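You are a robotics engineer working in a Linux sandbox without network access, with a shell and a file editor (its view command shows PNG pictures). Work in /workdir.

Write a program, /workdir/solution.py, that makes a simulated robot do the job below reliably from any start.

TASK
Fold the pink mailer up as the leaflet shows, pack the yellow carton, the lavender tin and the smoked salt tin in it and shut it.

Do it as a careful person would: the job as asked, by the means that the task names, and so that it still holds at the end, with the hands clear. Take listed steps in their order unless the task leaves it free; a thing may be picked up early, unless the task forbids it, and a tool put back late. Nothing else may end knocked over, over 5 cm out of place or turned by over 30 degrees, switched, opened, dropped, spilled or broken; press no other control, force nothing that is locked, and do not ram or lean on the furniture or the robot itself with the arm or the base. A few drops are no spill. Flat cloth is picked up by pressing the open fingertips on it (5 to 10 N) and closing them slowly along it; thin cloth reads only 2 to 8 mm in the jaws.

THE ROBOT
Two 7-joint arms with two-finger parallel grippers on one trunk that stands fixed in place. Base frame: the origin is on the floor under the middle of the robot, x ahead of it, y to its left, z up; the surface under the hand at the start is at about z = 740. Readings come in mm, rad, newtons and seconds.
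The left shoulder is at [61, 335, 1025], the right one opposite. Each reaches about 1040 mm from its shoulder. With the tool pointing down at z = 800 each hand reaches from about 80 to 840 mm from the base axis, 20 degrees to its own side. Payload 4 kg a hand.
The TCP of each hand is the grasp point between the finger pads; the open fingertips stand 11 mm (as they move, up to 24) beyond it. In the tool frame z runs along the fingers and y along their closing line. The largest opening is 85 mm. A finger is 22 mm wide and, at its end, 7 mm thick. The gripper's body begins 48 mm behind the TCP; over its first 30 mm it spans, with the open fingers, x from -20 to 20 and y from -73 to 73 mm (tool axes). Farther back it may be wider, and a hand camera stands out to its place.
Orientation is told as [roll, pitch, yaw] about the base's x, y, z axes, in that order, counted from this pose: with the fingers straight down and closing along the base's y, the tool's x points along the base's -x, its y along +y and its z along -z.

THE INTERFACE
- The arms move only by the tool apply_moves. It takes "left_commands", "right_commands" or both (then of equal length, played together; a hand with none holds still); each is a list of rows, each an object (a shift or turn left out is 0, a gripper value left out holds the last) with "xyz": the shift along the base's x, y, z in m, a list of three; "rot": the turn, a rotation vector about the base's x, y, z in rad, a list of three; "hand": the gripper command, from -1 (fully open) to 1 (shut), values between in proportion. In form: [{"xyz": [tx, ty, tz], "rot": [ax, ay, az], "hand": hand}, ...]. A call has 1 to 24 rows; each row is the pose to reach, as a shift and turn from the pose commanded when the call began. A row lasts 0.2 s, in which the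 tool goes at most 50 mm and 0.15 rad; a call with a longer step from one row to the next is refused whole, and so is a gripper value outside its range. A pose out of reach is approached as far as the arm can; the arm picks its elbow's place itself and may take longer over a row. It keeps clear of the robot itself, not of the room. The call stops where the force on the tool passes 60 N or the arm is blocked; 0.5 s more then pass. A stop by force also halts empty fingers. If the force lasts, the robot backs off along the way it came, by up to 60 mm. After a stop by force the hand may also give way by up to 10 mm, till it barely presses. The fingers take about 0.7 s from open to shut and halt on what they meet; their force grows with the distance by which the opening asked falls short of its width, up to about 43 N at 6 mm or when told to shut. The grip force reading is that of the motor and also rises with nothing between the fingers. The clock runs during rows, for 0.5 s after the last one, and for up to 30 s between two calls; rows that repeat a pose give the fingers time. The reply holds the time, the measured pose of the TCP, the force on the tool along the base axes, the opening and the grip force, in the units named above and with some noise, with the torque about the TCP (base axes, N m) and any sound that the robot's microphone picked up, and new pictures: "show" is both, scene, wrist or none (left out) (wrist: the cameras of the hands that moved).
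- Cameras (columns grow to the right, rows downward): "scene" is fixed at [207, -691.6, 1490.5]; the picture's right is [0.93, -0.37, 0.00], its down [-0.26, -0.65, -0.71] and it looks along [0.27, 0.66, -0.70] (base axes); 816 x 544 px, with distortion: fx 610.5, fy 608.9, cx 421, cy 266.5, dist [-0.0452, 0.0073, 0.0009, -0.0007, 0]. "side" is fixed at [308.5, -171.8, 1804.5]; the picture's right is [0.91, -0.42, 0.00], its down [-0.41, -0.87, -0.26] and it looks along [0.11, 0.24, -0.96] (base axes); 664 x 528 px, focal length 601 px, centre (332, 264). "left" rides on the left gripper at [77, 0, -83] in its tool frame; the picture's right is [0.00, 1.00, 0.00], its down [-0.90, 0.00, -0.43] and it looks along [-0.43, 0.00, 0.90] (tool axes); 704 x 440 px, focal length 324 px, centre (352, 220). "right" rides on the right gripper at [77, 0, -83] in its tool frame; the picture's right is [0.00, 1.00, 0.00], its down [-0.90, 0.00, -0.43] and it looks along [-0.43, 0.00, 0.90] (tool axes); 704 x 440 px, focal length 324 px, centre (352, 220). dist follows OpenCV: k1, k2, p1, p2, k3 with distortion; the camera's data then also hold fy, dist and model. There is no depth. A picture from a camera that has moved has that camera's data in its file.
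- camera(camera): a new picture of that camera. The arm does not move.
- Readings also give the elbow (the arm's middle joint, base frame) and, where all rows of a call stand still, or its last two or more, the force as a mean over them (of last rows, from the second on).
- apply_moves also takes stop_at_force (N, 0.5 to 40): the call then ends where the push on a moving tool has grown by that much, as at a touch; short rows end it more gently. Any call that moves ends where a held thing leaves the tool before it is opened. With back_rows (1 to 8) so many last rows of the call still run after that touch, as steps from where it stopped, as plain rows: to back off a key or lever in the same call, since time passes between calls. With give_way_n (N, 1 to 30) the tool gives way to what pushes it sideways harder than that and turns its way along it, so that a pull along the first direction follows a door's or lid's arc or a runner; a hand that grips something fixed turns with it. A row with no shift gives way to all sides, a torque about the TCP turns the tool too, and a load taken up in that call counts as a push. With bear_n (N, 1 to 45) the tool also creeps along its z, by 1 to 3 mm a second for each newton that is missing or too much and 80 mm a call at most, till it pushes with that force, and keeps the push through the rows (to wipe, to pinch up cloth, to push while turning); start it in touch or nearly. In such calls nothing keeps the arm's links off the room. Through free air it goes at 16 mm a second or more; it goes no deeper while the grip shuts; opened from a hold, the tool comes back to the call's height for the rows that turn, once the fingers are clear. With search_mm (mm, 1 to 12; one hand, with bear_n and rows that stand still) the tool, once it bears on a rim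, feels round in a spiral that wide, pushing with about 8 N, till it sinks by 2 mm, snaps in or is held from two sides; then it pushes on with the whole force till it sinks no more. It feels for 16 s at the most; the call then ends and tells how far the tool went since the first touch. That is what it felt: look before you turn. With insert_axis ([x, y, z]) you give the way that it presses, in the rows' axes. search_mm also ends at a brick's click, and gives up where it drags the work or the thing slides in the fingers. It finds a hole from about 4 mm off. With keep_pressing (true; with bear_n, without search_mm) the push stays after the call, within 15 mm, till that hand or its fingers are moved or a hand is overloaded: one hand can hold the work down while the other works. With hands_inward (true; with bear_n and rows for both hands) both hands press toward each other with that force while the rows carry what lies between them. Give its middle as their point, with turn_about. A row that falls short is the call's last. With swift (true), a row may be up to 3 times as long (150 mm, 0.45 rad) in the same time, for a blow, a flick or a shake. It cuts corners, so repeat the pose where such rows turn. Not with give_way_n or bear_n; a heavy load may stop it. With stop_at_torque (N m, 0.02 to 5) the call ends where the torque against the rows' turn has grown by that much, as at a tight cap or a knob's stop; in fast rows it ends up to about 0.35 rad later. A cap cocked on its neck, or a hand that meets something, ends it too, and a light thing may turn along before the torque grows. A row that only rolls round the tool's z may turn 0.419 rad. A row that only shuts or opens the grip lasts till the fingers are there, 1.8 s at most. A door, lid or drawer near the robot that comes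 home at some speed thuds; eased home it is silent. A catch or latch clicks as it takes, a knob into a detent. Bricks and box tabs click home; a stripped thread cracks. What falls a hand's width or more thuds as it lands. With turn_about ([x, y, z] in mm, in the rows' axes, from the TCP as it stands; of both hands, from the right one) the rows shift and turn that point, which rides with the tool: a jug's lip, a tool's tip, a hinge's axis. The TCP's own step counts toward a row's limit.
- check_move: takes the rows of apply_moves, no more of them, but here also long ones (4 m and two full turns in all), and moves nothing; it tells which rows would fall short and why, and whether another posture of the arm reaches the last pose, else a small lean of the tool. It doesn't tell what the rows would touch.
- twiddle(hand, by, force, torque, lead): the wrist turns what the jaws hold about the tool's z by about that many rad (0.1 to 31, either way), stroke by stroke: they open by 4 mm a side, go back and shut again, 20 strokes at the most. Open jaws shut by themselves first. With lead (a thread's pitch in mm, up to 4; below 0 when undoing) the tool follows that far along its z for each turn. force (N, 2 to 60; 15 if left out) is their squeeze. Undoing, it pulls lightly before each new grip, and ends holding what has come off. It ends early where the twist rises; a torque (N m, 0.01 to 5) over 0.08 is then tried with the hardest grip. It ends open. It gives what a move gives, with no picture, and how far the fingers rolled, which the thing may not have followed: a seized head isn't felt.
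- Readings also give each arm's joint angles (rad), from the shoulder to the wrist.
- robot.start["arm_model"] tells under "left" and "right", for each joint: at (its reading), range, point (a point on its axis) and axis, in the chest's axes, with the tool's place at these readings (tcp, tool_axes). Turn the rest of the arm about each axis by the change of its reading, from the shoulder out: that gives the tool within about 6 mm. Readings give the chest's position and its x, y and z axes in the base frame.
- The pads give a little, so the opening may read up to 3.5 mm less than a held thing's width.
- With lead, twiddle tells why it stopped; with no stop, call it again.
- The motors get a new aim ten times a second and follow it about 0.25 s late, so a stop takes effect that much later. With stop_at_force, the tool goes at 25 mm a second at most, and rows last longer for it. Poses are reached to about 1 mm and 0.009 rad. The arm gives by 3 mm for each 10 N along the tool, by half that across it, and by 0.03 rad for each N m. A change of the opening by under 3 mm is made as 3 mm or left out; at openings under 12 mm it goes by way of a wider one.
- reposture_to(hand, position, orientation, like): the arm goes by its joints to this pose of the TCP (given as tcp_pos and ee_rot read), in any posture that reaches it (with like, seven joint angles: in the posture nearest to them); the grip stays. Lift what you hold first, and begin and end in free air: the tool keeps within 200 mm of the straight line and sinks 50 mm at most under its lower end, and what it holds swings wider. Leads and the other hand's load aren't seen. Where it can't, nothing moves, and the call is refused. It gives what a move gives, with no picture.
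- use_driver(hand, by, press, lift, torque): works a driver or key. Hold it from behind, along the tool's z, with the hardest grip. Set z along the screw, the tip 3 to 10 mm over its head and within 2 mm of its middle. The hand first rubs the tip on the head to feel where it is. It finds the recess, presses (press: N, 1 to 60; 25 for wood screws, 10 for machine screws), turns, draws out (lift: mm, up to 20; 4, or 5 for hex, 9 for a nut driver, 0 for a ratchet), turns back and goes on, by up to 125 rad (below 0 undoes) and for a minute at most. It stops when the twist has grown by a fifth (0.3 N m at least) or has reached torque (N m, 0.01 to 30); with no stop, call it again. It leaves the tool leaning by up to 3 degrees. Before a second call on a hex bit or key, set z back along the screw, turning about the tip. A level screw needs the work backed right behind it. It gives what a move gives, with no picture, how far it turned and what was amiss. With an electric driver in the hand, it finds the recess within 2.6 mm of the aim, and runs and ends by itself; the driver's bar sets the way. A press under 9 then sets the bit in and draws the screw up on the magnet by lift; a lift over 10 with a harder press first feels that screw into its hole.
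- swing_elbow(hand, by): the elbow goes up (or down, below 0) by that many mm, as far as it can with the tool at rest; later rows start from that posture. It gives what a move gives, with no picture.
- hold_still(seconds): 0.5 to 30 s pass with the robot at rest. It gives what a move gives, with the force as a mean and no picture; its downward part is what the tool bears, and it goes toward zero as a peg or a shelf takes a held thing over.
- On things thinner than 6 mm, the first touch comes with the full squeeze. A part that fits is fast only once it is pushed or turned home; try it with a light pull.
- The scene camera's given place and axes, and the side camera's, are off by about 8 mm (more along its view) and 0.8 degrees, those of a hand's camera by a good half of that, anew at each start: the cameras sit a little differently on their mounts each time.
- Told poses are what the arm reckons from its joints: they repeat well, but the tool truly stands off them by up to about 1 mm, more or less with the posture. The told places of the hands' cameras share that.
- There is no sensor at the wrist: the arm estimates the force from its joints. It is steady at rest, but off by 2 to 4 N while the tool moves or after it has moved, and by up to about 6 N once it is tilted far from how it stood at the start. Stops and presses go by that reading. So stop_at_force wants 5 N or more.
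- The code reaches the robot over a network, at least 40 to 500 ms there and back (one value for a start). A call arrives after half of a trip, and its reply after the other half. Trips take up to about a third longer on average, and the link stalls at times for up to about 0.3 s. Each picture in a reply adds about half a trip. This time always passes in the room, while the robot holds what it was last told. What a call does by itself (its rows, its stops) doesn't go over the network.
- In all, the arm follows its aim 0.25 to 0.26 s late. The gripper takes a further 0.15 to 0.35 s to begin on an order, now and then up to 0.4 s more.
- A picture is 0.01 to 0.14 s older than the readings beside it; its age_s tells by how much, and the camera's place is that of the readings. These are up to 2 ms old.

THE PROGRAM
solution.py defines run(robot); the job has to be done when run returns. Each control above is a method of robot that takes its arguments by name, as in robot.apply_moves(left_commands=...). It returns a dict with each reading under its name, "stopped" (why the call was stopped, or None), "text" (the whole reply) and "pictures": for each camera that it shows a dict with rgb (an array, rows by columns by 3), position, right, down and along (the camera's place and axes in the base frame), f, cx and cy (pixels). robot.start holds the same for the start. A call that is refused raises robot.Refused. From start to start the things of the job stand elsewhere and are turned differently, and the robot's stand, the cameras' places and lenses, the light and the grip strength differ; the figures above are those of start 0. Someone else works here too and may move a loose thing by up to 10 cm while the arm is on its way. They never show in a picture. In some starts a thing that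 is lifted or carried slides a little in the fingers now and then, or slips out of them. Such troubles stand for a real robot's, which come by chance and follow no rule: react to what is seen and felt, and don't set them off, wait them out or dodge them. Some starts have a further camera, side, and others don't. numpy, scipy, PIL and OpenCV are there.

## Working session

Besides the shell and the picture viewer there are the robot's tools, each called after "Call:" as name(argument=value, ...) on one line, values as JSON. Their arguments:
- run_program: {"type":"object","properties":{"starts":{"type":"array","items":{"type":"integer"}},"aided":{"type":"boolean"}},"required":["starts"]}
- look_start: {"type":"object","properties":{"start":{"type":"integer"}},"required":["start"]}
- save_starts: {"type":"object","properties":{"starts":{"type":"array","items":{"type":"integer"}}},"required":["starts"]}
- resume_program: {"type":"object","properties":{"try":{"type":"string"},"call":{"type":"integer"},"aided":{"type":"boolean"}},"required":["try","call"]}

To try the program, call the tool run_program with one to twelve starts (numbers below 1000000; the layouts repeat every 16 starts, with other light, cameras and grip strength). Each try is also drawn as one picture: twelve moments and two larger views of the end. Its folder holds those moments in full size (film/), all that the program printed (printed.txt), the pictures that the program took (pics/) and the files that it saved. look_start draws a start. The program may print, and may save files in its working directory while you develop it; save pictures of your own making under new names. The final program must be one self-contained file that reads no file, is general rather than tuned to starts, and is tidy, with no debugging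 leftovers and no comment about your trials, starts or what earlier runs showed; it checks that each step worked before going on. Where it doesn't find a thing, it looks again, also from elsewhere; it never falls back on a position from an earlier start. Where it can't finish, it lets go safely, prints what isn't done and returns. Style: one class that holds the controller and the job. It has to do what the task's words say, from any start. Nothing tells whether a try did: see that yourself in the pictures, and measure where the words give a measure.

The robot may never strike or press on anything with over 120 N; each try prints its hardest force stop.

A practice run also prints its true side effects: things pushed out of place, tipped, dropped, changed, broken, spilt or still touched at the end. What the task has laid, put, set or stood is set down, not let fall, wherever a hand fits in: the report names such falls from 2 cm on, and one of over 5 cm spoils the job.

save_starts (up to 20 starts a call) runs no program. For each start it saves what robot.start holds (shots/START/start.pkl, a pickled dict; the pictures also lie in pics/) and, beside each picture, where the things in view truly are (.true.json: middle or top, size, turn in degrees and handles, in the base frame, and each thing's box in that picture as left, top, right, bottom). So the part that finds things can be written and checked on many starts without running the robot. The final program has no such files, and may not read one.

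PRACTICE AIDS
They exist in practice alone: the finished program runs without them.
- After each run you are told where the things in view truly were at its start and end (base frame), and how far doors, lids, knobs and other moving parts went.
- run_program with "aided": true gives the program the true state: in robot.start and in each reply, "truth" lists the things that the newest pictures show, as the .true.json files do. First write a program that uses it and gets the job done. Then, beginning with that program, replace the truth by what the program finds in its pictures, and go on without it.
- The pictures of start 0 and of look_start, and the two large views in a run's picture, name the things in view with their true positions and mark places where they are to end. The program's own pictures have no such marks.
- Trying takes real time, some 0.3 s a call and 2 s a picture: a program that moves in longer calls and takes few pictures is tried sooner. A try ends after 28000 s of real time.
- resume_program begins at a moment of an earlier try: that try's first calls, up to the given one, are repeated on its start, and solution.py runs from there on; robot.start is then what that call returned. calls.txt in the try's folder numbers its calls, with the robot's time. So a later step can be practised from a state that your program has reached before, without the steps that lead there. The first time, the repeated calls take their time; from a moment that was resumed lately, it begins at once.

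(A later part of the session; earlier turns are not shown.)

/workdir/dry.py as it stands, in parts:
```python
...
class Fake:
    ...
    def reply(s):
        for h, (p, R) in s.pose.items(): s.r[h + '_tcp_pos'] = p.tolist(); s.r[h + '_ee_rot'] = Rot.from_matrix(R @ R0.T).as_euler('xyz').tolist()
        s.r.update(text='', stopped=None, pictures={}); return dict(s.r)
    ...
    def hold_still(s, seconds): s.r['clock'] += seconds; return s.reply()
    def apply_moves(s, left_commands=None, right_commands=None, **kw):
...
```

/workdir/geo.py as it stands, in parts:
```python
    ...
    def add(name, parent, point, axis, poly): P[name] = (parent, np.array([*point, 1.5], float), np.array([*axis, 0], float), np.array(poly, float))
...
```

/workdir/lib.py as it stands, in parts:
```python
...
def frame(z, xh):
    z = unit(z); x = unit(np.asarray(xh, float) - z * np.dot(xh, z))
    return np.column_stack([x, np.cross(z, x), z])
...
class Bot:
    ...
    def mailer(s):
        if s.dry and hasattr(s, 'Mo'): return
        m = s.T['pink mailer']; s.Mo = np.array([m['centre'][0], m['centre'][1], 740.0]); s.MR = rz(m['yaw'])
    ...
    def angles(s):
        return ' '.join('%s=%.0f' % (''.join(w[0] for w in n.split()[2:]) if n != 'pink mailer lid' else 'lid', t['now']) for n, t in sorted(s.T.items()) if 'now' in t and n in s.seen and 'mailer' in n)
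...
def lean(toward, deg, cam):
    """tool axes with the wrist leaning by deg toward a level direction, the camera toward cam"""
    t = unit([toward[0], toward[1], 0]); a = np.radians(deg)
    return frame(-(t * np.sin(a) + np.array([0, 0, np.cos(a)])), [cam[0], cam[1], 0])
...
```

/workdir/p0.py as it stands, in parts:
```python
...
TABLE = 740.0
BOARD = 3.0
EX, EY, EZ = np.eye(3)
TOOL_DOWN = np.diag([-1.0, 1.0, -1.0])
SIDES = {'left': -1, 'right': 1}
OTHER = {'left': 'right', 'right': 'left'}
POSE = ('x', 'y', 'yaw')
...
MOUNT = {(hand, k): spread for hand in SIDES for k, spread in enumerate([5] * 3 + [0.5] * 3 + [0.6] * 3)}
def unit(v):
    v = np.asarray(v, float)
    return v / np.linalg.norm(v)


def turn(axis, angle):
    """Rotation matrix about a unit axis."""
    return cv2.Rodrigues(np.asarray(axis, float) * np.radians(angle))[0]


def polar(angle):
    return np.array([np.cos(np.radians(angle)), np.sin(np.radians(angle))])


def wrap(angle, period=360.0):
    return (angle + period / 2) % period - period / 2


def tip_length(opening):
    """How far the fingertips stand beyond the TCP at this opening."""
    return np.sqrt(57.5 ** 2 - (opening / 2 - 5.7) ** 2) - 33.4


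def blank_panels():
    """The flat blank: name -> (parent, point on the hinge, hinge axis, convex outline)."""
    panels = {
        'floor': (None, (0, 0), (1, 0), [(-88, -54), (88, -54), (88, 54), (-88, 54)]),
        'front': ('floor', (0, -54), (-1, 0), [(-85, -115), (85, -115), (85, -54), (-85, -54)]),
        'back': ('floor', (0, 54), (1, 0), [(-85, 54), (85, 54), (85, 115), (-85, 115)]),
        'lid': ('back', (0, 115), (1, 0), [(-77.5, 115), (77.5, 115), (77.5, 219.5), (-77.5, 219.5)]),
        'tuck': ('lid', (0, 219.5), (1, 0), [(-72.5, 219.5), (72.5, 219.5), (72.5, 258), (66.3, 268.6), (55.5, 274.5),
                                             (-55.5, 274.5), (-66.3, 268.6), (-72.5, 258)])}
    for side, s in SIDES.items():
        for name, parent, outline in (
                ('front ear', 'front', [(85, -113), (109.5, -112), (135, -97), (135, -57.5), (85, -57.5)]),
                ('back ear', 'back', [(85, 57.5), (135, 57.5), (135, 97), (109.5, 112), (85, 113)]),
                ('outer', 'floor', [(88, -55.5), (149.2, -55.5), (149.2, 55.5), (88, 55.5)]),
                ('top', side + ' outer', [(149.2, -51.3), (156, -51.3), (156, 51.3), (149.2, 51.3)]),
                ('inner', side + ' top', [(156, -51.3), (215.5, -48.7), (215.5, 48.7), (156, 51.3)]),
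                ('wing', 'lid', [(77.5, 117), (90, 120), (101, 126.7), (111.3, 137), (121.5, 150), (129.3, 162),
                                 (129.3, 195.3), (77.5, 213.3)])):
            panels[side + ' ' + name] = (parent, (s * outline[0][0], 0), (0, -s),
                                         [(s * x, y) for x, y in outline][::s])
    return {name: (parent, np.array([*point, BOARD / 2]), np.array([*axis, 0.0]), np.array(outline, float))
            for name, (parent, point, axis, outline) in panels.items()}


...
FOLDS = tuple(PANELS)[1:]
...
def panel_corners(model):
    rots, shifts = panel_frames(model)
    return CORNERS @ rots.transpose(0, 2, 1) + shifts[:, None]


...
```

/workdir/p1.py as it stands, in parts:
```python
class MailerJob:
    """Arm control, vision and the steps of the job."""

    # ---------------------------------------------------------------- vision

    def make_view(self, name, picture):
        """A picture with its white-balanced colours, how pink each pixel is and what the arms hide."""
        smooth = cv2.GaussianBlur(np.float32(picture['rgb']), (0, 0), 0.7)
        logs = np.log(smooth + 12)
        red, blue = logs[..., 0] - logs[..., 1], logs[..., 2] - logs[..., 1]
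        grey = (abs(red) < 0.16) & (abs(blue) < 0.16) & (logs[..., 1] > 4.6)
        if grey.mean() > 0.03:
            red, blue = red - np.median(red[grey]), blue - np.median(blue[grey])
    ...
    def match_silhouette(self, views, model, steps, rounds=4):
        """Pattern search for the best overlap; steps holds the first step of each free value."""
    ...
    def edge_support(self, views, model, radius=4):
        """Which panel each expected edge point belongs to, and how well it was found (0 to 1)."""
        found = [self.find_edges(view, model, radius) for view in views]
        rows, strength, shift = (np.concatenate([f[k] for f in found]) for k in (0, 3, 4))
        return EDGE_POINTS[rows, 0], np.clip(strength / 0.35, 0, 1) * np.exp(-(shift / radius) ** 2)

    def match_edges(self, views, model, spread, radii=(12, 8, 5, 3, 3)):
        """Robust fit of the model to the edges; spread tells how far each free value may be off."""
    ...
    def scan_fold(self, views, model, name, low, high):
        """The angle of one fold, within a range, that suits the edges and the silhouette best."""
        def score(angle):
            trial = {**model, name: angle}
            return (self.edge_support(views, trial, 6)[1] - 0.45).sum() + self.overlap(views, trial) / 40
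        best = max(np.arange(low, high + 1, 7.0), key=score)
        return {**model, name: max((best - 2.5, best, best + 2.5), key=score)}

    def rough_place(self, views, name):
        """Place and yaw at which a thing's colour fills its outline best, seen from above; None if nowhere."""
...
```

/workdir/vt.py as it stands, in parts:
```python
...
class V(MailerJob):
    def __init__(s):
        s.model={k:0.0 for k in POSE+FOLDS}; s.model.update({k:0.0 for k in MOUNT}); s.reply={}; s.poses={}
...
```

```bash
cd /workdir
python3 - <<'E'
s=open('p0.py').read()
s=s.replace('''def blank_panels():''','''def lean(toward, angle, camera):
    """Tool axes with the wrist leaning toward one level direction and the camera facing another."""
    z = -np.array([*(unit(toward) * polar(angle)[1]), polar(angle)[0]])
    x = np.array([*camera, 0.0])
    x = unit(x - z * (x @ z))
    return np.column_stack([x, np.cross(z, x), z])


def split_axes(axes, side):
    """Tool axes as a tilt (two values) and a heading of the camera that stays within the wrist's travel."""
    across = np.cross(-EZ, axes[:, 2])
    tilt = across * np.arctan2(np.linalg.norm(across), -axes[2, 2]) / max(np.linalg.norm(across), 1e-9)
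    camera = cv2.Rodrigues(-tilt)[0] @ axes[:, 0]
    heading = np.degrees(np.arctan2(camera[1], camera[0]))
    return np.array([*np.degrees(tilt[:2]), wrap(heading - 45 * side) + 45 * side])


def join_axes(angles):
    return cv2.Rodrigues(np.radians([*angles[:2], 0]))[0] @ turn(EZ, angles[2] + 180) @ TOOL_DOWN


def side_point(side, outer, top, inner, along):
    """A point on the outside of an inner side wall, this far from its fold, at these three fold angles."""
    x, z = ((88, 1.5) + 61 * polar(outer) + 6.5 * polar(outer + top) + along * polar(outer + top + inner)
            + 1.5 * polar(outer + top + inner - 90))
    return np.array([side * x, 0, z])


def lid_point(lid, along, tuck=0.0, down=0.0):
    """Y and Z of a point on the outside of the lid or, with tuck and down, of its tuck flap."""
    return (54, 62.5) + along * polar(90 + lid) + down * polar(90 + lid + tuck) + 1.5 * polar(lid + tuck)


def blank_panels():''')
open('p0.py','w').write(s)
s=open('p1.py').read()
s=s.replace('''    # ---------------------------------------------------------------- vision
''','''    def __init__(self, robot):
        self.robot = robot
        self.reply = robot.start
        self.model = dict.fromkeys(POSE + FOLDS + tuple(MOUNT), 0.0)
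        self.loose = set()      # folds that are free to spring, and so are measured at each look
        self.tray = None        # place and yaw
        self.items = {}         # name -> last known place and yaw
        self.span = None        # x range of the table that the flat blank has shown to be free
        self.clicks = 0
        self.aim = {}           # hand -> commanded TCP, tool axes and opening
        for hand in SIDES:
            self.aim[hand] = (*self.tool_pose(hand), min(self.reply[hand + '_opening'], 85.0))

    # ---------------------------------------------------------------- vision

    def picture(self, name):
        self.take(self.robot.camera(camera=name))
        return self.make_view(name, self.reply['pictures'][name])

    def room_pictures(self):
        return [self.picture(name) for name in self.robot.start['pictures'] if name not in SIDES]
''') if 'def __init__' not in s else s
open('p1.py','w').write(s)
E
cat > p2.py <<'E'
    def ground(self, place):
        """Height of what an item stands on at this place: the mailer's floor, the tray or the table."""
        if self.in_mailer(place):
            return TABLE + BOARD
        return TABLE + (4 if self.tray_gap(place[:2]) < 0 else 0)

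    def in_mailer(self, place):
        return bool((abs(self.to_mailer(place)) < (80, 52)).all())

    def to_mailer(self, place):
        return (np.asarray(place)[:2] - (self.model['x'], self.model['y'])) @ turn(EZ, self.model['yaw'])[:2, :2]

    def tray_gap(self, points):
        """Least distance of level points from the tray's rim, below 0 within it."""
        outside = abs((np.atleast_2d(points) - self.tray[:2]) @ turn(EZ, self.tray[2])[:2, :2]) - (75, 130)
        return (np.linalg.norm(np.maximum(outside, 0), axis=1) + np.minimum(outside.max(1), 0)).min()

    def fit_mailer(self, views, model, folds):
        """The model fitted to the views, and how well it suits them (0 to 1); folds gives the ranges of the
        folds that may have changed a lot."""
        for _ in range(2):
            for name, (low, high) in folds.items():
                model = self.scan_fold(views, model, name, low, high)
            model = self.match_silhouette(views, model, dict(x=6, y=6, yaw=2), 3)[0]
        model = self.match_edges(views, model, dict(x=20, y=20, yaw=8, **dict.fromkeys(sorted(self.loose), 5)))
        support = self.edge_support(views, model)[1]
        return model, support.sum() / max(len(support), 60)

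    def look(self, *hands, folds=None):
        """Brings the model up to date with new pictures; False if they don't show the mailer as expected."""
        self.loose |= set(folds or ())
        views = [self.picture(hand) for hand in hands]
        model, support = self.fit_mailer(views, self.model, folds or {})
        if support < 0.4:
            return False
        self.model = model
        return True

    def confirm(self, hand):
        """A last look by the hand that is about to work on the mailer."""
        before = self.model
        if not self.look(hand) or np.linalg.norm(self.to_mailer((before['x'], before['y']))) > 12:
            raise RuntimeError('the mailer is not where it was')

    def inspect(self, folds=None):
        """Looks at the mailer with both hands; if it has gone, finds it from higher up and looks again."""
        for height in (0, 230, 280):
            if height:
                self.go(**{hand: self.lookout(hand, height) for hand in SIDES}, hold=1)
                views = [self.picture(hand) for hand in SIDES] + self.room_pictures()
                starts = [{**self.model, 'x': self.model['x'] + x, 'y': self.model['y'] + y}
                          for x in (-80, 0, 80) for y in (-80, 0, 80)]
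                found = [self.match_silhouette(views, start, dict(x=24, y=24, yaw=12)) for start in starts]
                self.model = max(found, key=lambda f: f[1])[0]
            self.go(**{hand: self.lookout(hand) for hand in SIDES}, hold=1)
            self.resync()
            if self.look(*SIDES, folds=folds):
                return
            folds = {**{name: (self.model[name] - 42, self.model[name] + 42) for name in self.loose}, **(folds or {})}
        raise RuntimeError('the mailer cannot be made out')

    # ---------------------------------------------------------------- motion

    def take(self, reply):
        self.reply = {**self.reply, **reply}
        self.clicks += sum(line.count('click') for line in reply['text'].splitlines() if line.startswith('heard'))

    def tool_pose(self, hand):
        """The measured TCP and tool axes in the base frame."""
        offset = [self.model[hand, k] for k in (6, 7, 8)]
        return (np.array(self.reply[hand + '_tcp_pos']) + offset,
                Rotation.from_euler('xyz', self.reply[hand + '_ee_rot']).as_matrix() @ TOOL_DOWN)

    def resync(self, hands=SIDES):
        for hand in hands:
            self.aim[hand] = (*self.tool_pose(hand), self.aim[hand][2])

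    def gap(self, hand):
        return self.reply[hand + '_opening']

    def push(self, hand):
        return np.linalg.norm(self.reply[hand + '_contact_force'])

    @staticmethod
    def in_base(tip, axes, opening=0.0):
        """A waypoint (TCP, tool axes, opening) from the middle of the fingertips, its height over the table."""
        return np.array(tip, float) + TABLE * EZ - axes[:, 2] * tip_length(opening), axes, opening

    def at(self, tip, axes, opening=0.0):
        """A waypoint from fingertips and tool axes in the mailer's frame."""
        yaw = turn(EZ, self.model['yaw'])
        return self.in_base(yaw @ tip + (self.model['x'], self.model['y'], 0), yaw @ axes, opening)

    def touch(self, point, direction, axes, opening=0.0):
        """The waypoint at which the fingertip corner that leads in a direction is at a point."""
        corners = np.array([(x, s * (opening / 2 + y), z) for x in (-11, 11) for s in (-1, 1)
                            for y, z in ((4, 0), (13, -8))]) @ axes.T
        lead = corners @ direction
        return self.at(point - corners[lead > lead.max() - 0.05].mean(0), axes, opening)

    def lookout(self, hand, height=150):
        """The waypoint from which a hand's camera looks straight down on its half of the mailer."""
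        s = SIDES[hand]
        return self.in_base((self.model['x'] - 15, self.model['y'] - 150 * s, height), lean((0, -s), 25, (0, s)), 30)

    @staticmethod
    def stretch(hand, waypoint):
        """Distance of the wrist from the shoulder at a waypoint."""
        return np.linalg.norm(waypoint[0] - 310 * waypoint[1][:, 2] - (60, -330 * SIDES[hand], 1025))

    def plan_rows(self, ways, step):
        """Rows along the hands' waypoints, leg by leg in step with each other, and the leg of each row."""
        rows, legs = {hand: [] for hand in ways}, []
        for leg in range(max(map(len, ways.values()))):
            ends, count = {}, 1
            for hand, way in ways.items():
                ends[hand] = [np.array([*tcp, *split_axes(axes, SIDES[hand]), opening]) for tcp, axes, opening
                              in ((rows[hand] or [self.aim[hand]])[-1], way[min(leg, len(way) - 1)])]
                turns = Rotation.from_matrix([join_axes(p[3:6]) for p in np.linspace(*ends[hand], 9)])
                swing = 8 * (turns[1:] * turns[:-1].inv()).magnitude().max()
                count = max(count, np.linalg.norm(ends[hand][1][:3] - ends[hand][0][:3]) / step, swing / 0.145)
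            count = int(np.ceil(count - 1e-6))
            legs += [leg] * count
            for hand in ways:
                rows[hand] += [(p[:3], join_axes(p[3:6]), p[6]) for p in np.linspace(*ends[hand], count + 1)[1:]]
        return rows, legs

    def go(self, step=45.0, hold=0, **ways):
        """Moves the hands (left=, right=) through a waypoint or a list of them, at step mm a row at most,
        and rests there for hold rows."""
        ways = {hand: way if isinstance(way, list) else [way] for hand, way in ways.items()}
        rows, legs = self.plan_rows(ways, step)
        legs += legs[-1:] * hold
        for first in range(0, len(legs), 24):
            chunk = {hand: (rows[hand] + rows[hand][-1:] * hold)[first:first + 24] for hand in ways}
            self.take(self.robot.apply_moves(**{hand + '_commands': [
                dict(xyz=((tcp - self.aim[hand][0]) / 1000).tolist(), hand=1 - round(float(opening), 1) / 42.5,
                     rot=Rotation.from_matrix(axes @ self.aim[hand][1].T).as_rotvec().tolist())
                for tcp, axes, opening in chunk[hand]] for hand in ways}))
            stopped = self.reply['stopped']
            row = re.search(r'row (\d+)', stopped or '')
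            done = min(int(row.group(1)), len(legs) - first) if row else 0
            self.aim.update({hand: chunk[hand][done - 1] for hand in ways})
            rest = {hand: ways.get(hand, [self.aim[hand]]) for hand in SIDES}
            if stopped:
                self.resync()
                if 'left the tool' not in stopped:
                    raise RuntimeError(stopped)
                # Such a stop also comes when fingers leave the card they press on; it takes both hands' push.
                leg = legs[max(first + done - 2, 0)]
                return self.go(step, hold, **{hand: way[min(leg, len(way) - 1):] for hand, way in rest.items()})
            short = [hand for hand in ways if hand + ' hand out of reach' in self.reply['text'] and self.push(hand) < 8
                     and np.linalg.norm(self.tool_pose(hand)[0] - self.aim[hand][0]) > 2.5]
            self.resync(short)
            if short and first + 24 < len(legs):
                leg = legs[first + 24]
                return self.go(step, hold, **{hand: way[min(leg, len(way) - 1):] for hand, way in ways.items()})

    def wait(self, seconds):
        self.take(self.robot.hold_still(seconds=seconds))

    def press(self, hand, waypoint, least=8.0):
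        """Presses on the card with a holding hand and checks that it bears."""
        self.go(step=20, hold=1, **{hand: waypoint})
        if self.push(hand) < least:
            raise RuntimeError('the %s hand does not hold the mailer down' % hand)

    def withdraw(self):
        """Lets go, backs out along the fingers and lifts both hands over the mailer's sides."""
        for hand in SIDES:
            self.resync()
            tcp, axes, opening = self.aim[hand]
            opening = min(max(opening, self.gap(hand)) + 16, 85)
            back = tcp - 70 * axes[:, 2]
            high = np.array([*back[:2], max(back[2], TABLE + 260)])
            self.go(step=30, **{hand: [(tcp, axes, opening)] * 3 + [(back, axes, opening), (high, axes, opening)]})
        self.go(**{hand: self.lookout(hand, 250) for hand in SIDES})

E
cat > p3.py <<'E'
    # ---------------------------------------------------------------- finding the things and room to work

    def find_blank(self, views):
        for _ in range(2):
            place = self.rough_place(views, 'blank')
            if place is not None:
                self.model.update(zip(POSE, place))
                self.model['yaw'] = wrap(self.model['yaw'] + 90) - 90
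                return True
            views = [self.picture(hand) for hand in SIDES] + self.room_pictures()
        return False

    def take_posture(self, waypoints):
        """Brings both arms to their waypoints with the elbows outward, nearer to the shoulder if need be."""
        waiting = dict(waypoints)
        for nearer in (0.0, 0.0, 0.12, 0.25):
            for hand, (tcp, axes, opening) in list(waiting.items()):
                position = tcp + nearer * (np.array([250, -330 * SIDES[hand], tcp[2]]) - tcp)
                try:
                    self.take(self.robot.reposture_to(
                        hand=hand, position=position.tolist(), like=[-0.4, 0.5, -1.0, 1.45, 0.45, 1.4, 2.5],
                        orientation=Rotation.from_matrix(axes @ TOOL_DOWN).as_euler('xyz').tolist()))
                except self.robot.Refused:
                    continue
                self.resync()
                del waiting[hand]
        if waiting:
            raise RuntimeError('an arm cannot take its working posture')

    def survey(self):
        """Finds the blank, the tray and the items, and measures how the hand cameras sit on their mounts."""
        room = [self.make_view(name, picture) for name, picture in self.reply.get('pictures', {}).items()]
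        seen = self.find_blank(room)
        for _ in range(3):
            x, y = np.array([self.model['x'], self.model['y']]) + 78 * polar(self.model['yaw'] + 90) if seen else (450, 200)
            over = {hand: self.in_base((x - 40, y - 150 * s, 225), TOOL_DOWN, 30) for hand, s in SIDES.items()}
            self.take_posture(over)
            views = []
            for ways in (over,
                         {hand: self.in_base((x + 20, y - 130 * s, 170), lean((1, 0), 0, (1, 0)), 30)
                          for hand, s in SIDES.items()},
                         {hand: self.in_base((x - 40, y - 170 * s, 130), lean((0, -s), 25, (0, s)), 30)
                          for hand, s in SIDES.items()}):
                self.go(hold=1, **ways)
                views += [self.picture(hand) for hand in SIDES]
            seen = self.find_blank(views)
            if not seen:
                continue
            model = self.match_silhouette(views, self.model, dict(x=6, y=6, yaw=2))[0]
            model = self.match_edges(views, model, {'x': 30, 'y': 30, 'yaw': 10, **MOUNT}, (20, 16, 12, 9, 6, 4, 3, 3))
            if min(self.edge_support([view], model)[1].mean() for view in views) < 0.55:
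                continue
            self.model = model
            self.resync()
            self.span = panel_corners(model)[..., 0].min(), panel_corners(model)[..., 0].max()
            self.find_tray(room + views)
            return
        raise RuntimeError('the flat mailer was not found')

    def find_tray(self, views):
        for y in (None, -150, -350):
            if y:
                self.go(right=self.in_base((480, y, 260), TOOL_DOWN, 30), hold=1)
                views = [self.picture('right')] + self.room_pictures()
            self.tray = self.rough_place(views, 'tray')
            if self.tray is not None:
                for name in ITEMS:
                    place = self.rough_place(views, name, self.tray)
                    self.items[name] = self.tray if place is None else place
                return
        raise RuntimeError('the tray was not found')

    def work_place(self, before, behind, beside):
        """A pose for the mailer, square to the robot, with this much free table before and behind the middle
        of its floor and beside it toward the tray."""
        x = min(max(425, self.span[0] + before), self.span[1] - behind)
        y = 230
        flap = np.array([(u, -v) for u in (-60, 0, 60) for v in np.linspace(0, beside - 15, 12)])
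        walls = np.array([(u, -140) for u in range(-120, 230, 20)])
        while self.tray_gap(np.vstack([flap, walls]) + (x, y)) < 15:
            y += 3
        return dict(x=x, y=y, yaw=-90.0)

    def slide_to(self, goal, grip, **other):
        """Slides the mailer to a pose, round the tray; grip names the hand and gives its waypoint."""
        start, way = self.model, []
        for part in np.linspace(0, 1, 7)[1:]:
            self.model = {**start, **{key: start[key] + part * (goal[key] - start[key]) for key in POSE}}
            if part < 1:
                self.model['x'] -= max(panel_corners(self.model)[..., 0].max() - self.span[1], 0)
                while self.tray_gap(panel_corners(self.model)[..., :2].reshape(-1, 2)) < 25:
                    self.model['y'] += 5
            way.append(grip[1]())
        self.go(step=30, hold=1, **{grip[0]: way}, **{hand: [make()] for hand, make in other.items()})

    # ---------------------------------------------------------------- ways of holding the mailer

    def pinch(self, hand, opening=0.0, y=-54.0, z=27.0):
        """The waypoint with the fingers on both faces of the front wall."""
        s = SIDES[hand]
        return self.at((s * (32 + (z - 27) * 0.4), y, z), lean((s, 0), 22, (-s, 0)), opening)

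    def pinch_front(self, hand):
        y = -54 - 33 * polar(self.model['front'])[0]
        self.go(**{hand: [self.pinch(hand, 50, y - 4, 125), self.pinch(hand, 50, y, 80)]})
        self.go(step=30, hold=3, **{hand: [self.pinch(hand, 50, y), self.pinch(hand)]})
        if not 1 < self.gap(hand) < 6:
            raise RuntimeError('the front wall is not in the fingers')
        self.model['front'] = 90.0

    def free_front(self, hand, rest):
        """Opens the pinch, following the front wall as it springs back to about its rest angle."""
        y = -54 - 27 * polar(rest)[0]
        self.go(step=6, **{hand: [self.pinch(hand, 30, (y - 54) / 2)] + [self.pinch(hand, 50, y)] * 2})
        self.go(**{hand: self.pinch(hand, 50, y, 110)})
        self.model['front'] = rest

    def side_grip(self, hand, opening=0.0, z=25.0, y=-13.0, x=84.5):
        """The waypoint with the fingers astride a double side wall."""
        return self.at((SIDES[hand] * x, y, z), lean((0, -1), 6, (0, -1)), opening)

    def grip_side(self, hand, y=-13.0):
        self.go(**{hand: [self.side_grip(hand, 30, 105, y - 12), self.side_grip(hand, 30, 26, y)]})
        self.go(hold=3, **{hand: self.side_grip(hand, 0, 26, y)})
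        if not 6 < self.gap(hand) < 13:
            raise RuntimeError('the %s wall is not in the fingers' % hand)

    def free_side(self, hand, y=-13.0):
        self.go(**{hand: [self.side_grip(hand, 30, 26, y)] * 3 + [self.side_grip(hand, 30, 105, y - 12)]})

    def on_flap(self, hand, z):
        """The waypoint with the open fingertips over the flat side flap."""
        s = SIDES[hand]
        return self.touch((s * (190 + max(z, 0) / 12), 0, z), -EZ, lean((s, 0), 30, (-s, 0)), 66)

    def hold_flap(self, hand):
        self.go(**{hand: self.on_flap(hand, 25)})
        self.press(hand, self.on_flap(hand, -13))

    def on_floor(self, hand, z):
        """The waypoint with the open fingertips over the mailer's floor, in front of the standing lid."""
        y = np.interp(z, (25, 70, 110), (-10, -30, -50))
        return self.touch((17 * SIDES[hand], y, z), -EZ, lean((0, -1), 16, (0, -1)), 56)

    def on_rim(self, z):
        """The waypoint with the left hand's open fingertips over the top of the left wall."""
        return self.at((np.interp(z, (70, 100, 205), (-93, -105, -135)), 0, z), lean((-1, 0), 22, (-1, 0)), 56)

    def hold_rim(self):
        self.go(left=[self.at((-200, -25, 150), lean((-1, 0), 22, (0, 1)), 56),
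                      self.at((-190, 0, 130), lean((-1, 0), 22, (-1, 0)), 56), self.on_rim(100), self.on_rim(70)])
        self.press('left', self.on_rim(53))

    def free_rim(self):
        self.go(left=[self.on_rim(70), self.on_rim(100), self.at((-190, 0, 130), lean((-1, 0), 22, (-1, 0)), 30),
                      self.at((-200, -25, 150), lean((-1, 0), 22, (0, 1)), 30)])

    # ---------------------------------------------------------------- front and back wall

    def raise_front(self):
        """One hand holds the floor down; a finger of the other lifts the front wall by its edge, gets
        under it and pushes it over."""
        pusher = 'right' if self.model['yaw'] > -115 else 'left'
        holder, s = OTHER[pusher], SIDES[pusher]
        holding = turn(EZ, -self.model['yaw']) @ lean((0, s), 30, (-1, 0))

        def hold(y, z):
            return self.touch((-20 * s, y, z), -EZ, holding)

        def finger(out, z):
            return self.at((45 * s, -65 - out, z), lean((1, 0), 0, (0, 1)))

        self.go(**{holder: [self.aim[holder], hold(33, 40)], pusher: [finger(70, 130), finger(70, 110)]})
        self.press(holder, hold(33, -17))
        self.confirm(pusher)
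        self.go(step=30, **{pusher: [finger(70, 20), finger(70, -1)]})
        self.go(step=6, hold=1, **{holder: hold(28, -17), pusher: finger(47, -1)})
        lift = [47 * polar(a) for a in range(5, 46, 5)] + [75 * polar(45), (70, 1), (58, 1)]
        self.go(step=15, **{pusher: [finger(*p) for p in lift]})
        over = (49, 1), (44, 10), (39, 20), (32, 28), (20, 34), (0, 36), (-20, 36), (-30, 34)
        self.go(step=10, hold=1, **{pusher: [finger(*p) for p in over]})
        self.go(step=14, **{pusher: [finger(*p) for p in ((-20, 40), (0, 45), (22, 48))]})
        self.go(**{pusher: finger(40, 130), holder: [hold(33, 30), hold(33, 110)]})
        self.model['front'] = 75.0

    def lid_edge(self, back):
        """The waypoint with the left finger behind the far edge of the lid, at this angle of the back wall."""
        y, z = 218 * polar(back)
        return self.at((-20, y + 68, z - 23.5), lean((1, 0), 0, (1, 0)))

    def raise_back(self):
        """The right hand takes the front wall, slides the blank to a free place and tips the floor up against
        the back wall, which the left holds down.  The left then gets under the lid and lifts it."""
        self.pinch_front('right')
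        self.slide_to(self.work_place(60, 302, 230), ('right', lambda: self.pinch('right')),
                      left=lambda: self.lookout('left'))
        self.confirm('left')

        def hold(z):
            return self.touch((-45, 95, z), -EZ, lean((-1, 0.35), 31, (0, 1)))

        def tipped(angle):
            y, z = 108 * polar(angle)
            return self.at((32, 54 - y, z + 27), lean((1, 0), 22, (-1, 0)))

        behind = self.at((-20, 290, 150), lean((1, 0), 0, (1, 0)))
        if self.model['back'] < 12:
            self.go(left=[self.at((-110, 95, 110), lean((-1, 0.35), 31, (0, 1))), hold(40)])
            self.press('left', hold(-14))
            self.go(right=[tipped(a) for a in range(7, 78, 7)], hold=2)
            self.go(right=[tipped(a) for a in (70, 60, 50, 42)])
            aside = self.at((-200, 130, 145), lean((-1, 0.35), 31, (0, 1)))
            self.go(left=[self.at((-60, 100, 45), lean((-1, 0.35), 31, (0, 1))), aside], step=40)
            self.go(right=[tipped(a) for a in (35, 25, 15, 8, 3, 0)],
                    left=[aside, aside, self.at((-120, 230, 190), lean((-1, 0), 10, (1, 1))), behind])
        else:
            self.go(left=[self.at((-120, 230, 190), lean((-1, 0), 10, (1, 0))), behind])
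        self.go(left=[self.lid_edge(a) for a in (min(max(self.model['back'], 28) - 6, 22), *range(29, 100, 7), 104)], hold=3)
        self.go(left=[self.lid_edge(a) for a in (95, 85, 75, 65, 55)] + [self.at((-20, 210, 230), lean((1, 0), 0, (1, 0)))])
        self.model['back'] = 38.0
        self.slide_to(self.work_place(75, 190, 268), ('right', lambda: self.pinch('right')),
                      left=lambda: self.lookout('left', 200))
        self.free_front('right', 52.0)

    def on_wall(self, end, x, angle, radius, axes):
        """The waypoint with a fingertip on the outside of the back (end 1) or front (end -1) wall."""
        along, inward = polar(angle) * (end, 1), polar(angle + 90) * (end, 1)
        return self.touch((x, *((54 * end, 1.5) + radius * along - 1.5 * inward)), (0, *inward), axes)

    def set_back(self):
        """Folds the back wall right over and holds it there, so that it springs back to upright."""
        axes = lean((0, 1), 8, (1, 0))
        rest = self.model['back']
        self.hold_flap('right')
        self.confirm('left')
        y, z = 220 * polar(rest - 4)
        start = [self.at((-190, 70 + y / 2, 200), lean((-1, 0), 10, (1, 0))),
                 self.at((-20, y + 72, max(z + 60, 190)), lean((1, 0), 0, (1, 0)))]
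        face = (108, 195), (116, 195), (124, 195), (130, 195), (133, 150), (135, 100), (137, 56)
        self.go(left=start + [self.lid_edge(a) for a in np.linspace(min(rest - 4, 90), 98, 9)]
                + [self.on_wall(1, -10, *f, axes) for f in face])
        self.go(left=[self.at((-10, y, z), axes) for y, z in ((13, 26), (11, 12), (10, -2))], hold=1)
        self.wait(14)
        face = (160, 47), (150, 50), (137, 54), (135, 100), (133, 150), (130, 195), (122, 195), (114, 195), (106, 195)
        self.go(left=[self.on_wall(1, -10, *f, axes) for f in face] + [self.lid_edge(a) for a in range(100, 74, -5)]
                + [self.at((-200, 135, 180), lean((-1, 0), 20, (1, 0)))])
        self.go(right=self.on_flap('right', 60))
        self.model['back'] = 95.0

    def set_front(self):
        """Folds the front wall right over and holds it there, so that it springs back to upright."""
        axes = lean((0, -1), 8, (-1, 0))
        self.hold_flap('left')
        self.confirm('right')
        way = [self.at(p, axes) for p in ((150, -125, 110), (25, -125, 90), (25, -122, 28), (25, -90, 34))]
        self.go(right=way + [self.on_wall(-1, 25, *f, axes) for f in ((100, 48), (120, 52), (135, 52))], step=30)
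        self.go(right=[self.on_wall(-1, 25, *f, axes) for f in ((148, 51), (160, 47), (172, 46))], hold=1)
        self.wait(10)
        face = (160, 47), (150, 50), (135, 52), (120, 52), (100, 50), (90, 48), (80, 48), (70, 48)
        self.go(right=[self.on_wall(-1, 25, *f, axes) for f in face], step=10)
        self.go(right=self.at((40, -95, 110), axes), left=self.on_flap('left', 60))
        self.model['front'] = 92.0

    # ---------------------------------------------------------------- ears and side walls

    def fold_ears(self, hand):
        """The other hand holds the floor; a finger swings each ear of this side well past square."""
        s, holder = SIDES[hand], OTHER[hand]
        self.go(**{holder: [self.on_floor(holder, z) for z in (110, 70, 25)]})
        self.press(holder, self.on_floor(holder, -9))
        self.confirm(hand)
        square = lean((s, 0), 50, (0, -1))
        self.go(**{hand: self.at((s * 175, -60, 100), square)})
        for end, name in ((-1, hand + ' front ear'), (1, hand + ' back ear')):
            def finger(angle, radius=33.0, z=13.0):
                x, y = radius * polar(angle)
                axes = lean((s, end * np.interp(angle, (-30, 60), (0, -0.25))), 50, (0, -1))
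                return self.at((s * (84.5 + x), end * (56 - y), z), axes)

            if self.model[name] >= EAR_FOLDED:
                continue
            way = [self.at((s * 170, -120, 60), square)] if end < 0 else [self.at((s * 165, 0, 25), square)]
            way += [self.at((s * 160, end * 118, 16), square), finger(-76, 60)]
            self.go(hold=5, **{hand: way + [finger(a, np.interp(a, (-60, -15), (44, 33))) for a in range(-60, 136, 15)]})
            self.go(**{hand: [finger(a) for a in (115, 95, 75, 55)] + [finger(45, 55, 20), self.at((s * 160, 0, 25), square)]})
            self.model[name] = 86.0
        self.go(**{hand: self.at((s * 185, -15, 100), lean((s, 0), 40, (0, -1))),
                   holder: [self.on_floor(holder, z) for z in (25, 70, 110)]})

    def lift_flap(self, hand, pivot, tilt):
        """The holding hand tilts the mailer about a line pivot mm to its side, a finger gets under the raised
        side flap and creases it by standing it up once."""
        s, holder = SIDES[hand], OTHER[hand]
        axes = lean((s, 0), 55, (-s, 0))
        level = self.aim[holder]
        yaw = turn(EZ, self.model['yaw'])
        line, roll = yaw @ (-s * pivot, 0, 0) + (self.model['x'], self.model['y'], TABLE), turn(yaw @ EY, -s * tilt)
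        tilted = line + roll @ (level[0] - line), roll @ level[1], 0.0
        self.go(hold=1, **{hand: [self.at((s * 245, -10, 70), axes), self.at((s * 240, -10, 14), axes)],
                           holder: [level, tilted]})
        self.go(**{hand: self.at((s * 192, -10, 13), axes)})
        self.go(step=12, **{holder: level})

        def finger(angle, push):
            return self.at(side_point(s, angle, 7, 6, 34) + (-s * push, -12, 0) - 11 * axes[:, 0], axes)

        way = [finger(a, a / 30) for a in (*range(14, 92, 11), 91, 91)] + [finger(a, -2) for a in (78, 64, 50, 36, 24)]
        self.go(hold=1, **{hand: way + [self.at((s * 235, -12, 50), axes), self.at((s * 215, -12, 120), lean((s, 0), 35, (-s, 0)), 30)]})

    def roll_flap(self, hand):
        """Stands the outer wall up with one open finger and rolls the inner wall over the ears, till the
        fingers squeeze the two walls together."""
        s = SIDES[hand]

        def finger(point, tilt, opening=55.0, offset=6.0):
            axes = turn(EX, 6) @ lean((s, 0), tilt, (0, -1))
            inward = axes[:, 1] * -np.sign(axes[0, 1]) * s
            return self.at(point - inward * (opening / 2 + offset) + (0, -13, 0), axes, opening)

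        def squeeze(kink, along, tilt):
            top = min(0.72 * kink, 92)
            point = side_point(s, 90, top, kink - top, along)
            return finger(point, tilt, (91 - s * point[0]) / polar(tilt)[0], 0)

        kink = np.clip(self.model[hand + ' top'] + self.model[hand + ' inner'], 20, 80)
        start = side_point(s, 24, kink / 2, kink / 2, 44)
        self.go(**{hand: [finger(start + (s * 50, 0, 35), 30), finger(start + (s * 30, 0, -12), 30)]})
        self.go(**{hand: [finger(side_point(s, a, kink / 2, kink / 2, 44), 35) for a in range(24, 91, 6)]})
        self.go(**{hand: [finger(side_point(s, 90, k / 2, k / 2, 44), 39.4 - k / 5) for k in range(30, 91, 10) if k > kink]})
        self.go(hold=1, **{hand: [squeeze(100, 42, 17), squeeze(110, 42, 13), squeeze(120, 42, 9)] + [
            squeeze(k, 24 + k * 0.15, max(0, 56 - k * 0.4)) for k in range(126, 157, 6)]})
        self.go(hold=4, **{hand: [self.side_grip(hand, opening, z, x=min(85, 90.5 - opening / 2))
                                  for opening, z in ((26, 20), (22, 21), (18, 23), (14, 25), (0, 26))]})
        self.go(hold=3, **{hand: [self.side_grip(hand, 0, 24, x=85), self.side_grip(hand, 13, 20, x=84)]})
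        self.go(**{hand: [self.side_grip(hand, 24, 20, x=85)] * 2 + [self.side_grip(hand, 24, 74, x=85)]})

    def lock_side(self, hand):
        """Presses on the top of the double wall till its tabs click into the floor."""
        before = self.clicks
        self.go(hold=3, **{hand: self.side_grip(hand, 0, 74, x=83)})
        for z in (57, 53, 49):
            self.go(step=8, hold=2, **{hand: self.side_grip(hand, 0, z, x=82.5)})
            if z < 57 and self.clicks > before:
                self.locked.add(hand)
                break
        self.go(**{hand: [self.side_grip(hand, 0, 74, x=83), self.side_grip(hand, 30, 105, -25, 100)]})

    def fold_side(self, hand):
        """Raises an outer side wall and rolls its inner wall in.  The other hand holds the front wall or,
        once that is done, its own side wall."""
        holder, names = OTHER[hand], [hand + part for part in (' outer', ' top', ' inner')]
        if holder in self.locked:
            self.grip_side(holder)
        else:
            self.pinch_front(holder)
            self.slide_to(self.work_place(75, 150, 268), (holder, lambda: self.pinch(holder)),
                          **{hand: lambda: self.lookout(hand)})
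        self.confirm(hand)
        for _ in range(3):
            if self.model[names[0]] > 25:
                break
            self.lift_flap(hand, *((89.5, 7) if holder in self.locked else (213, 8)))
            self.loose |= set(names)
            if not self.look(hand, folds={names[0]: (0, 63)}):
                raise RuntimeError('the mailer is not where it was')
        else:
            raise RuntimeError('the %s flap does not come up' % hand)
        self.roll_flap(hand)
        self.lock_side(hand)
        self.model.update(dict.fromkeys(names + [hand + ' front ear', hand + ' back ear'], 90.0))
        if holder not in self.locked:
            return self.free_front(holder, 90.0)
        self.slide_to(self.work_place(75, 150, 150), (holder, lambda: self.side_grip(holder, 0, 26)),
                      **{hand: lambda: self.lookout(hand)})
        self.free_side(holder)

E
echo
```

```text
(no output)
```

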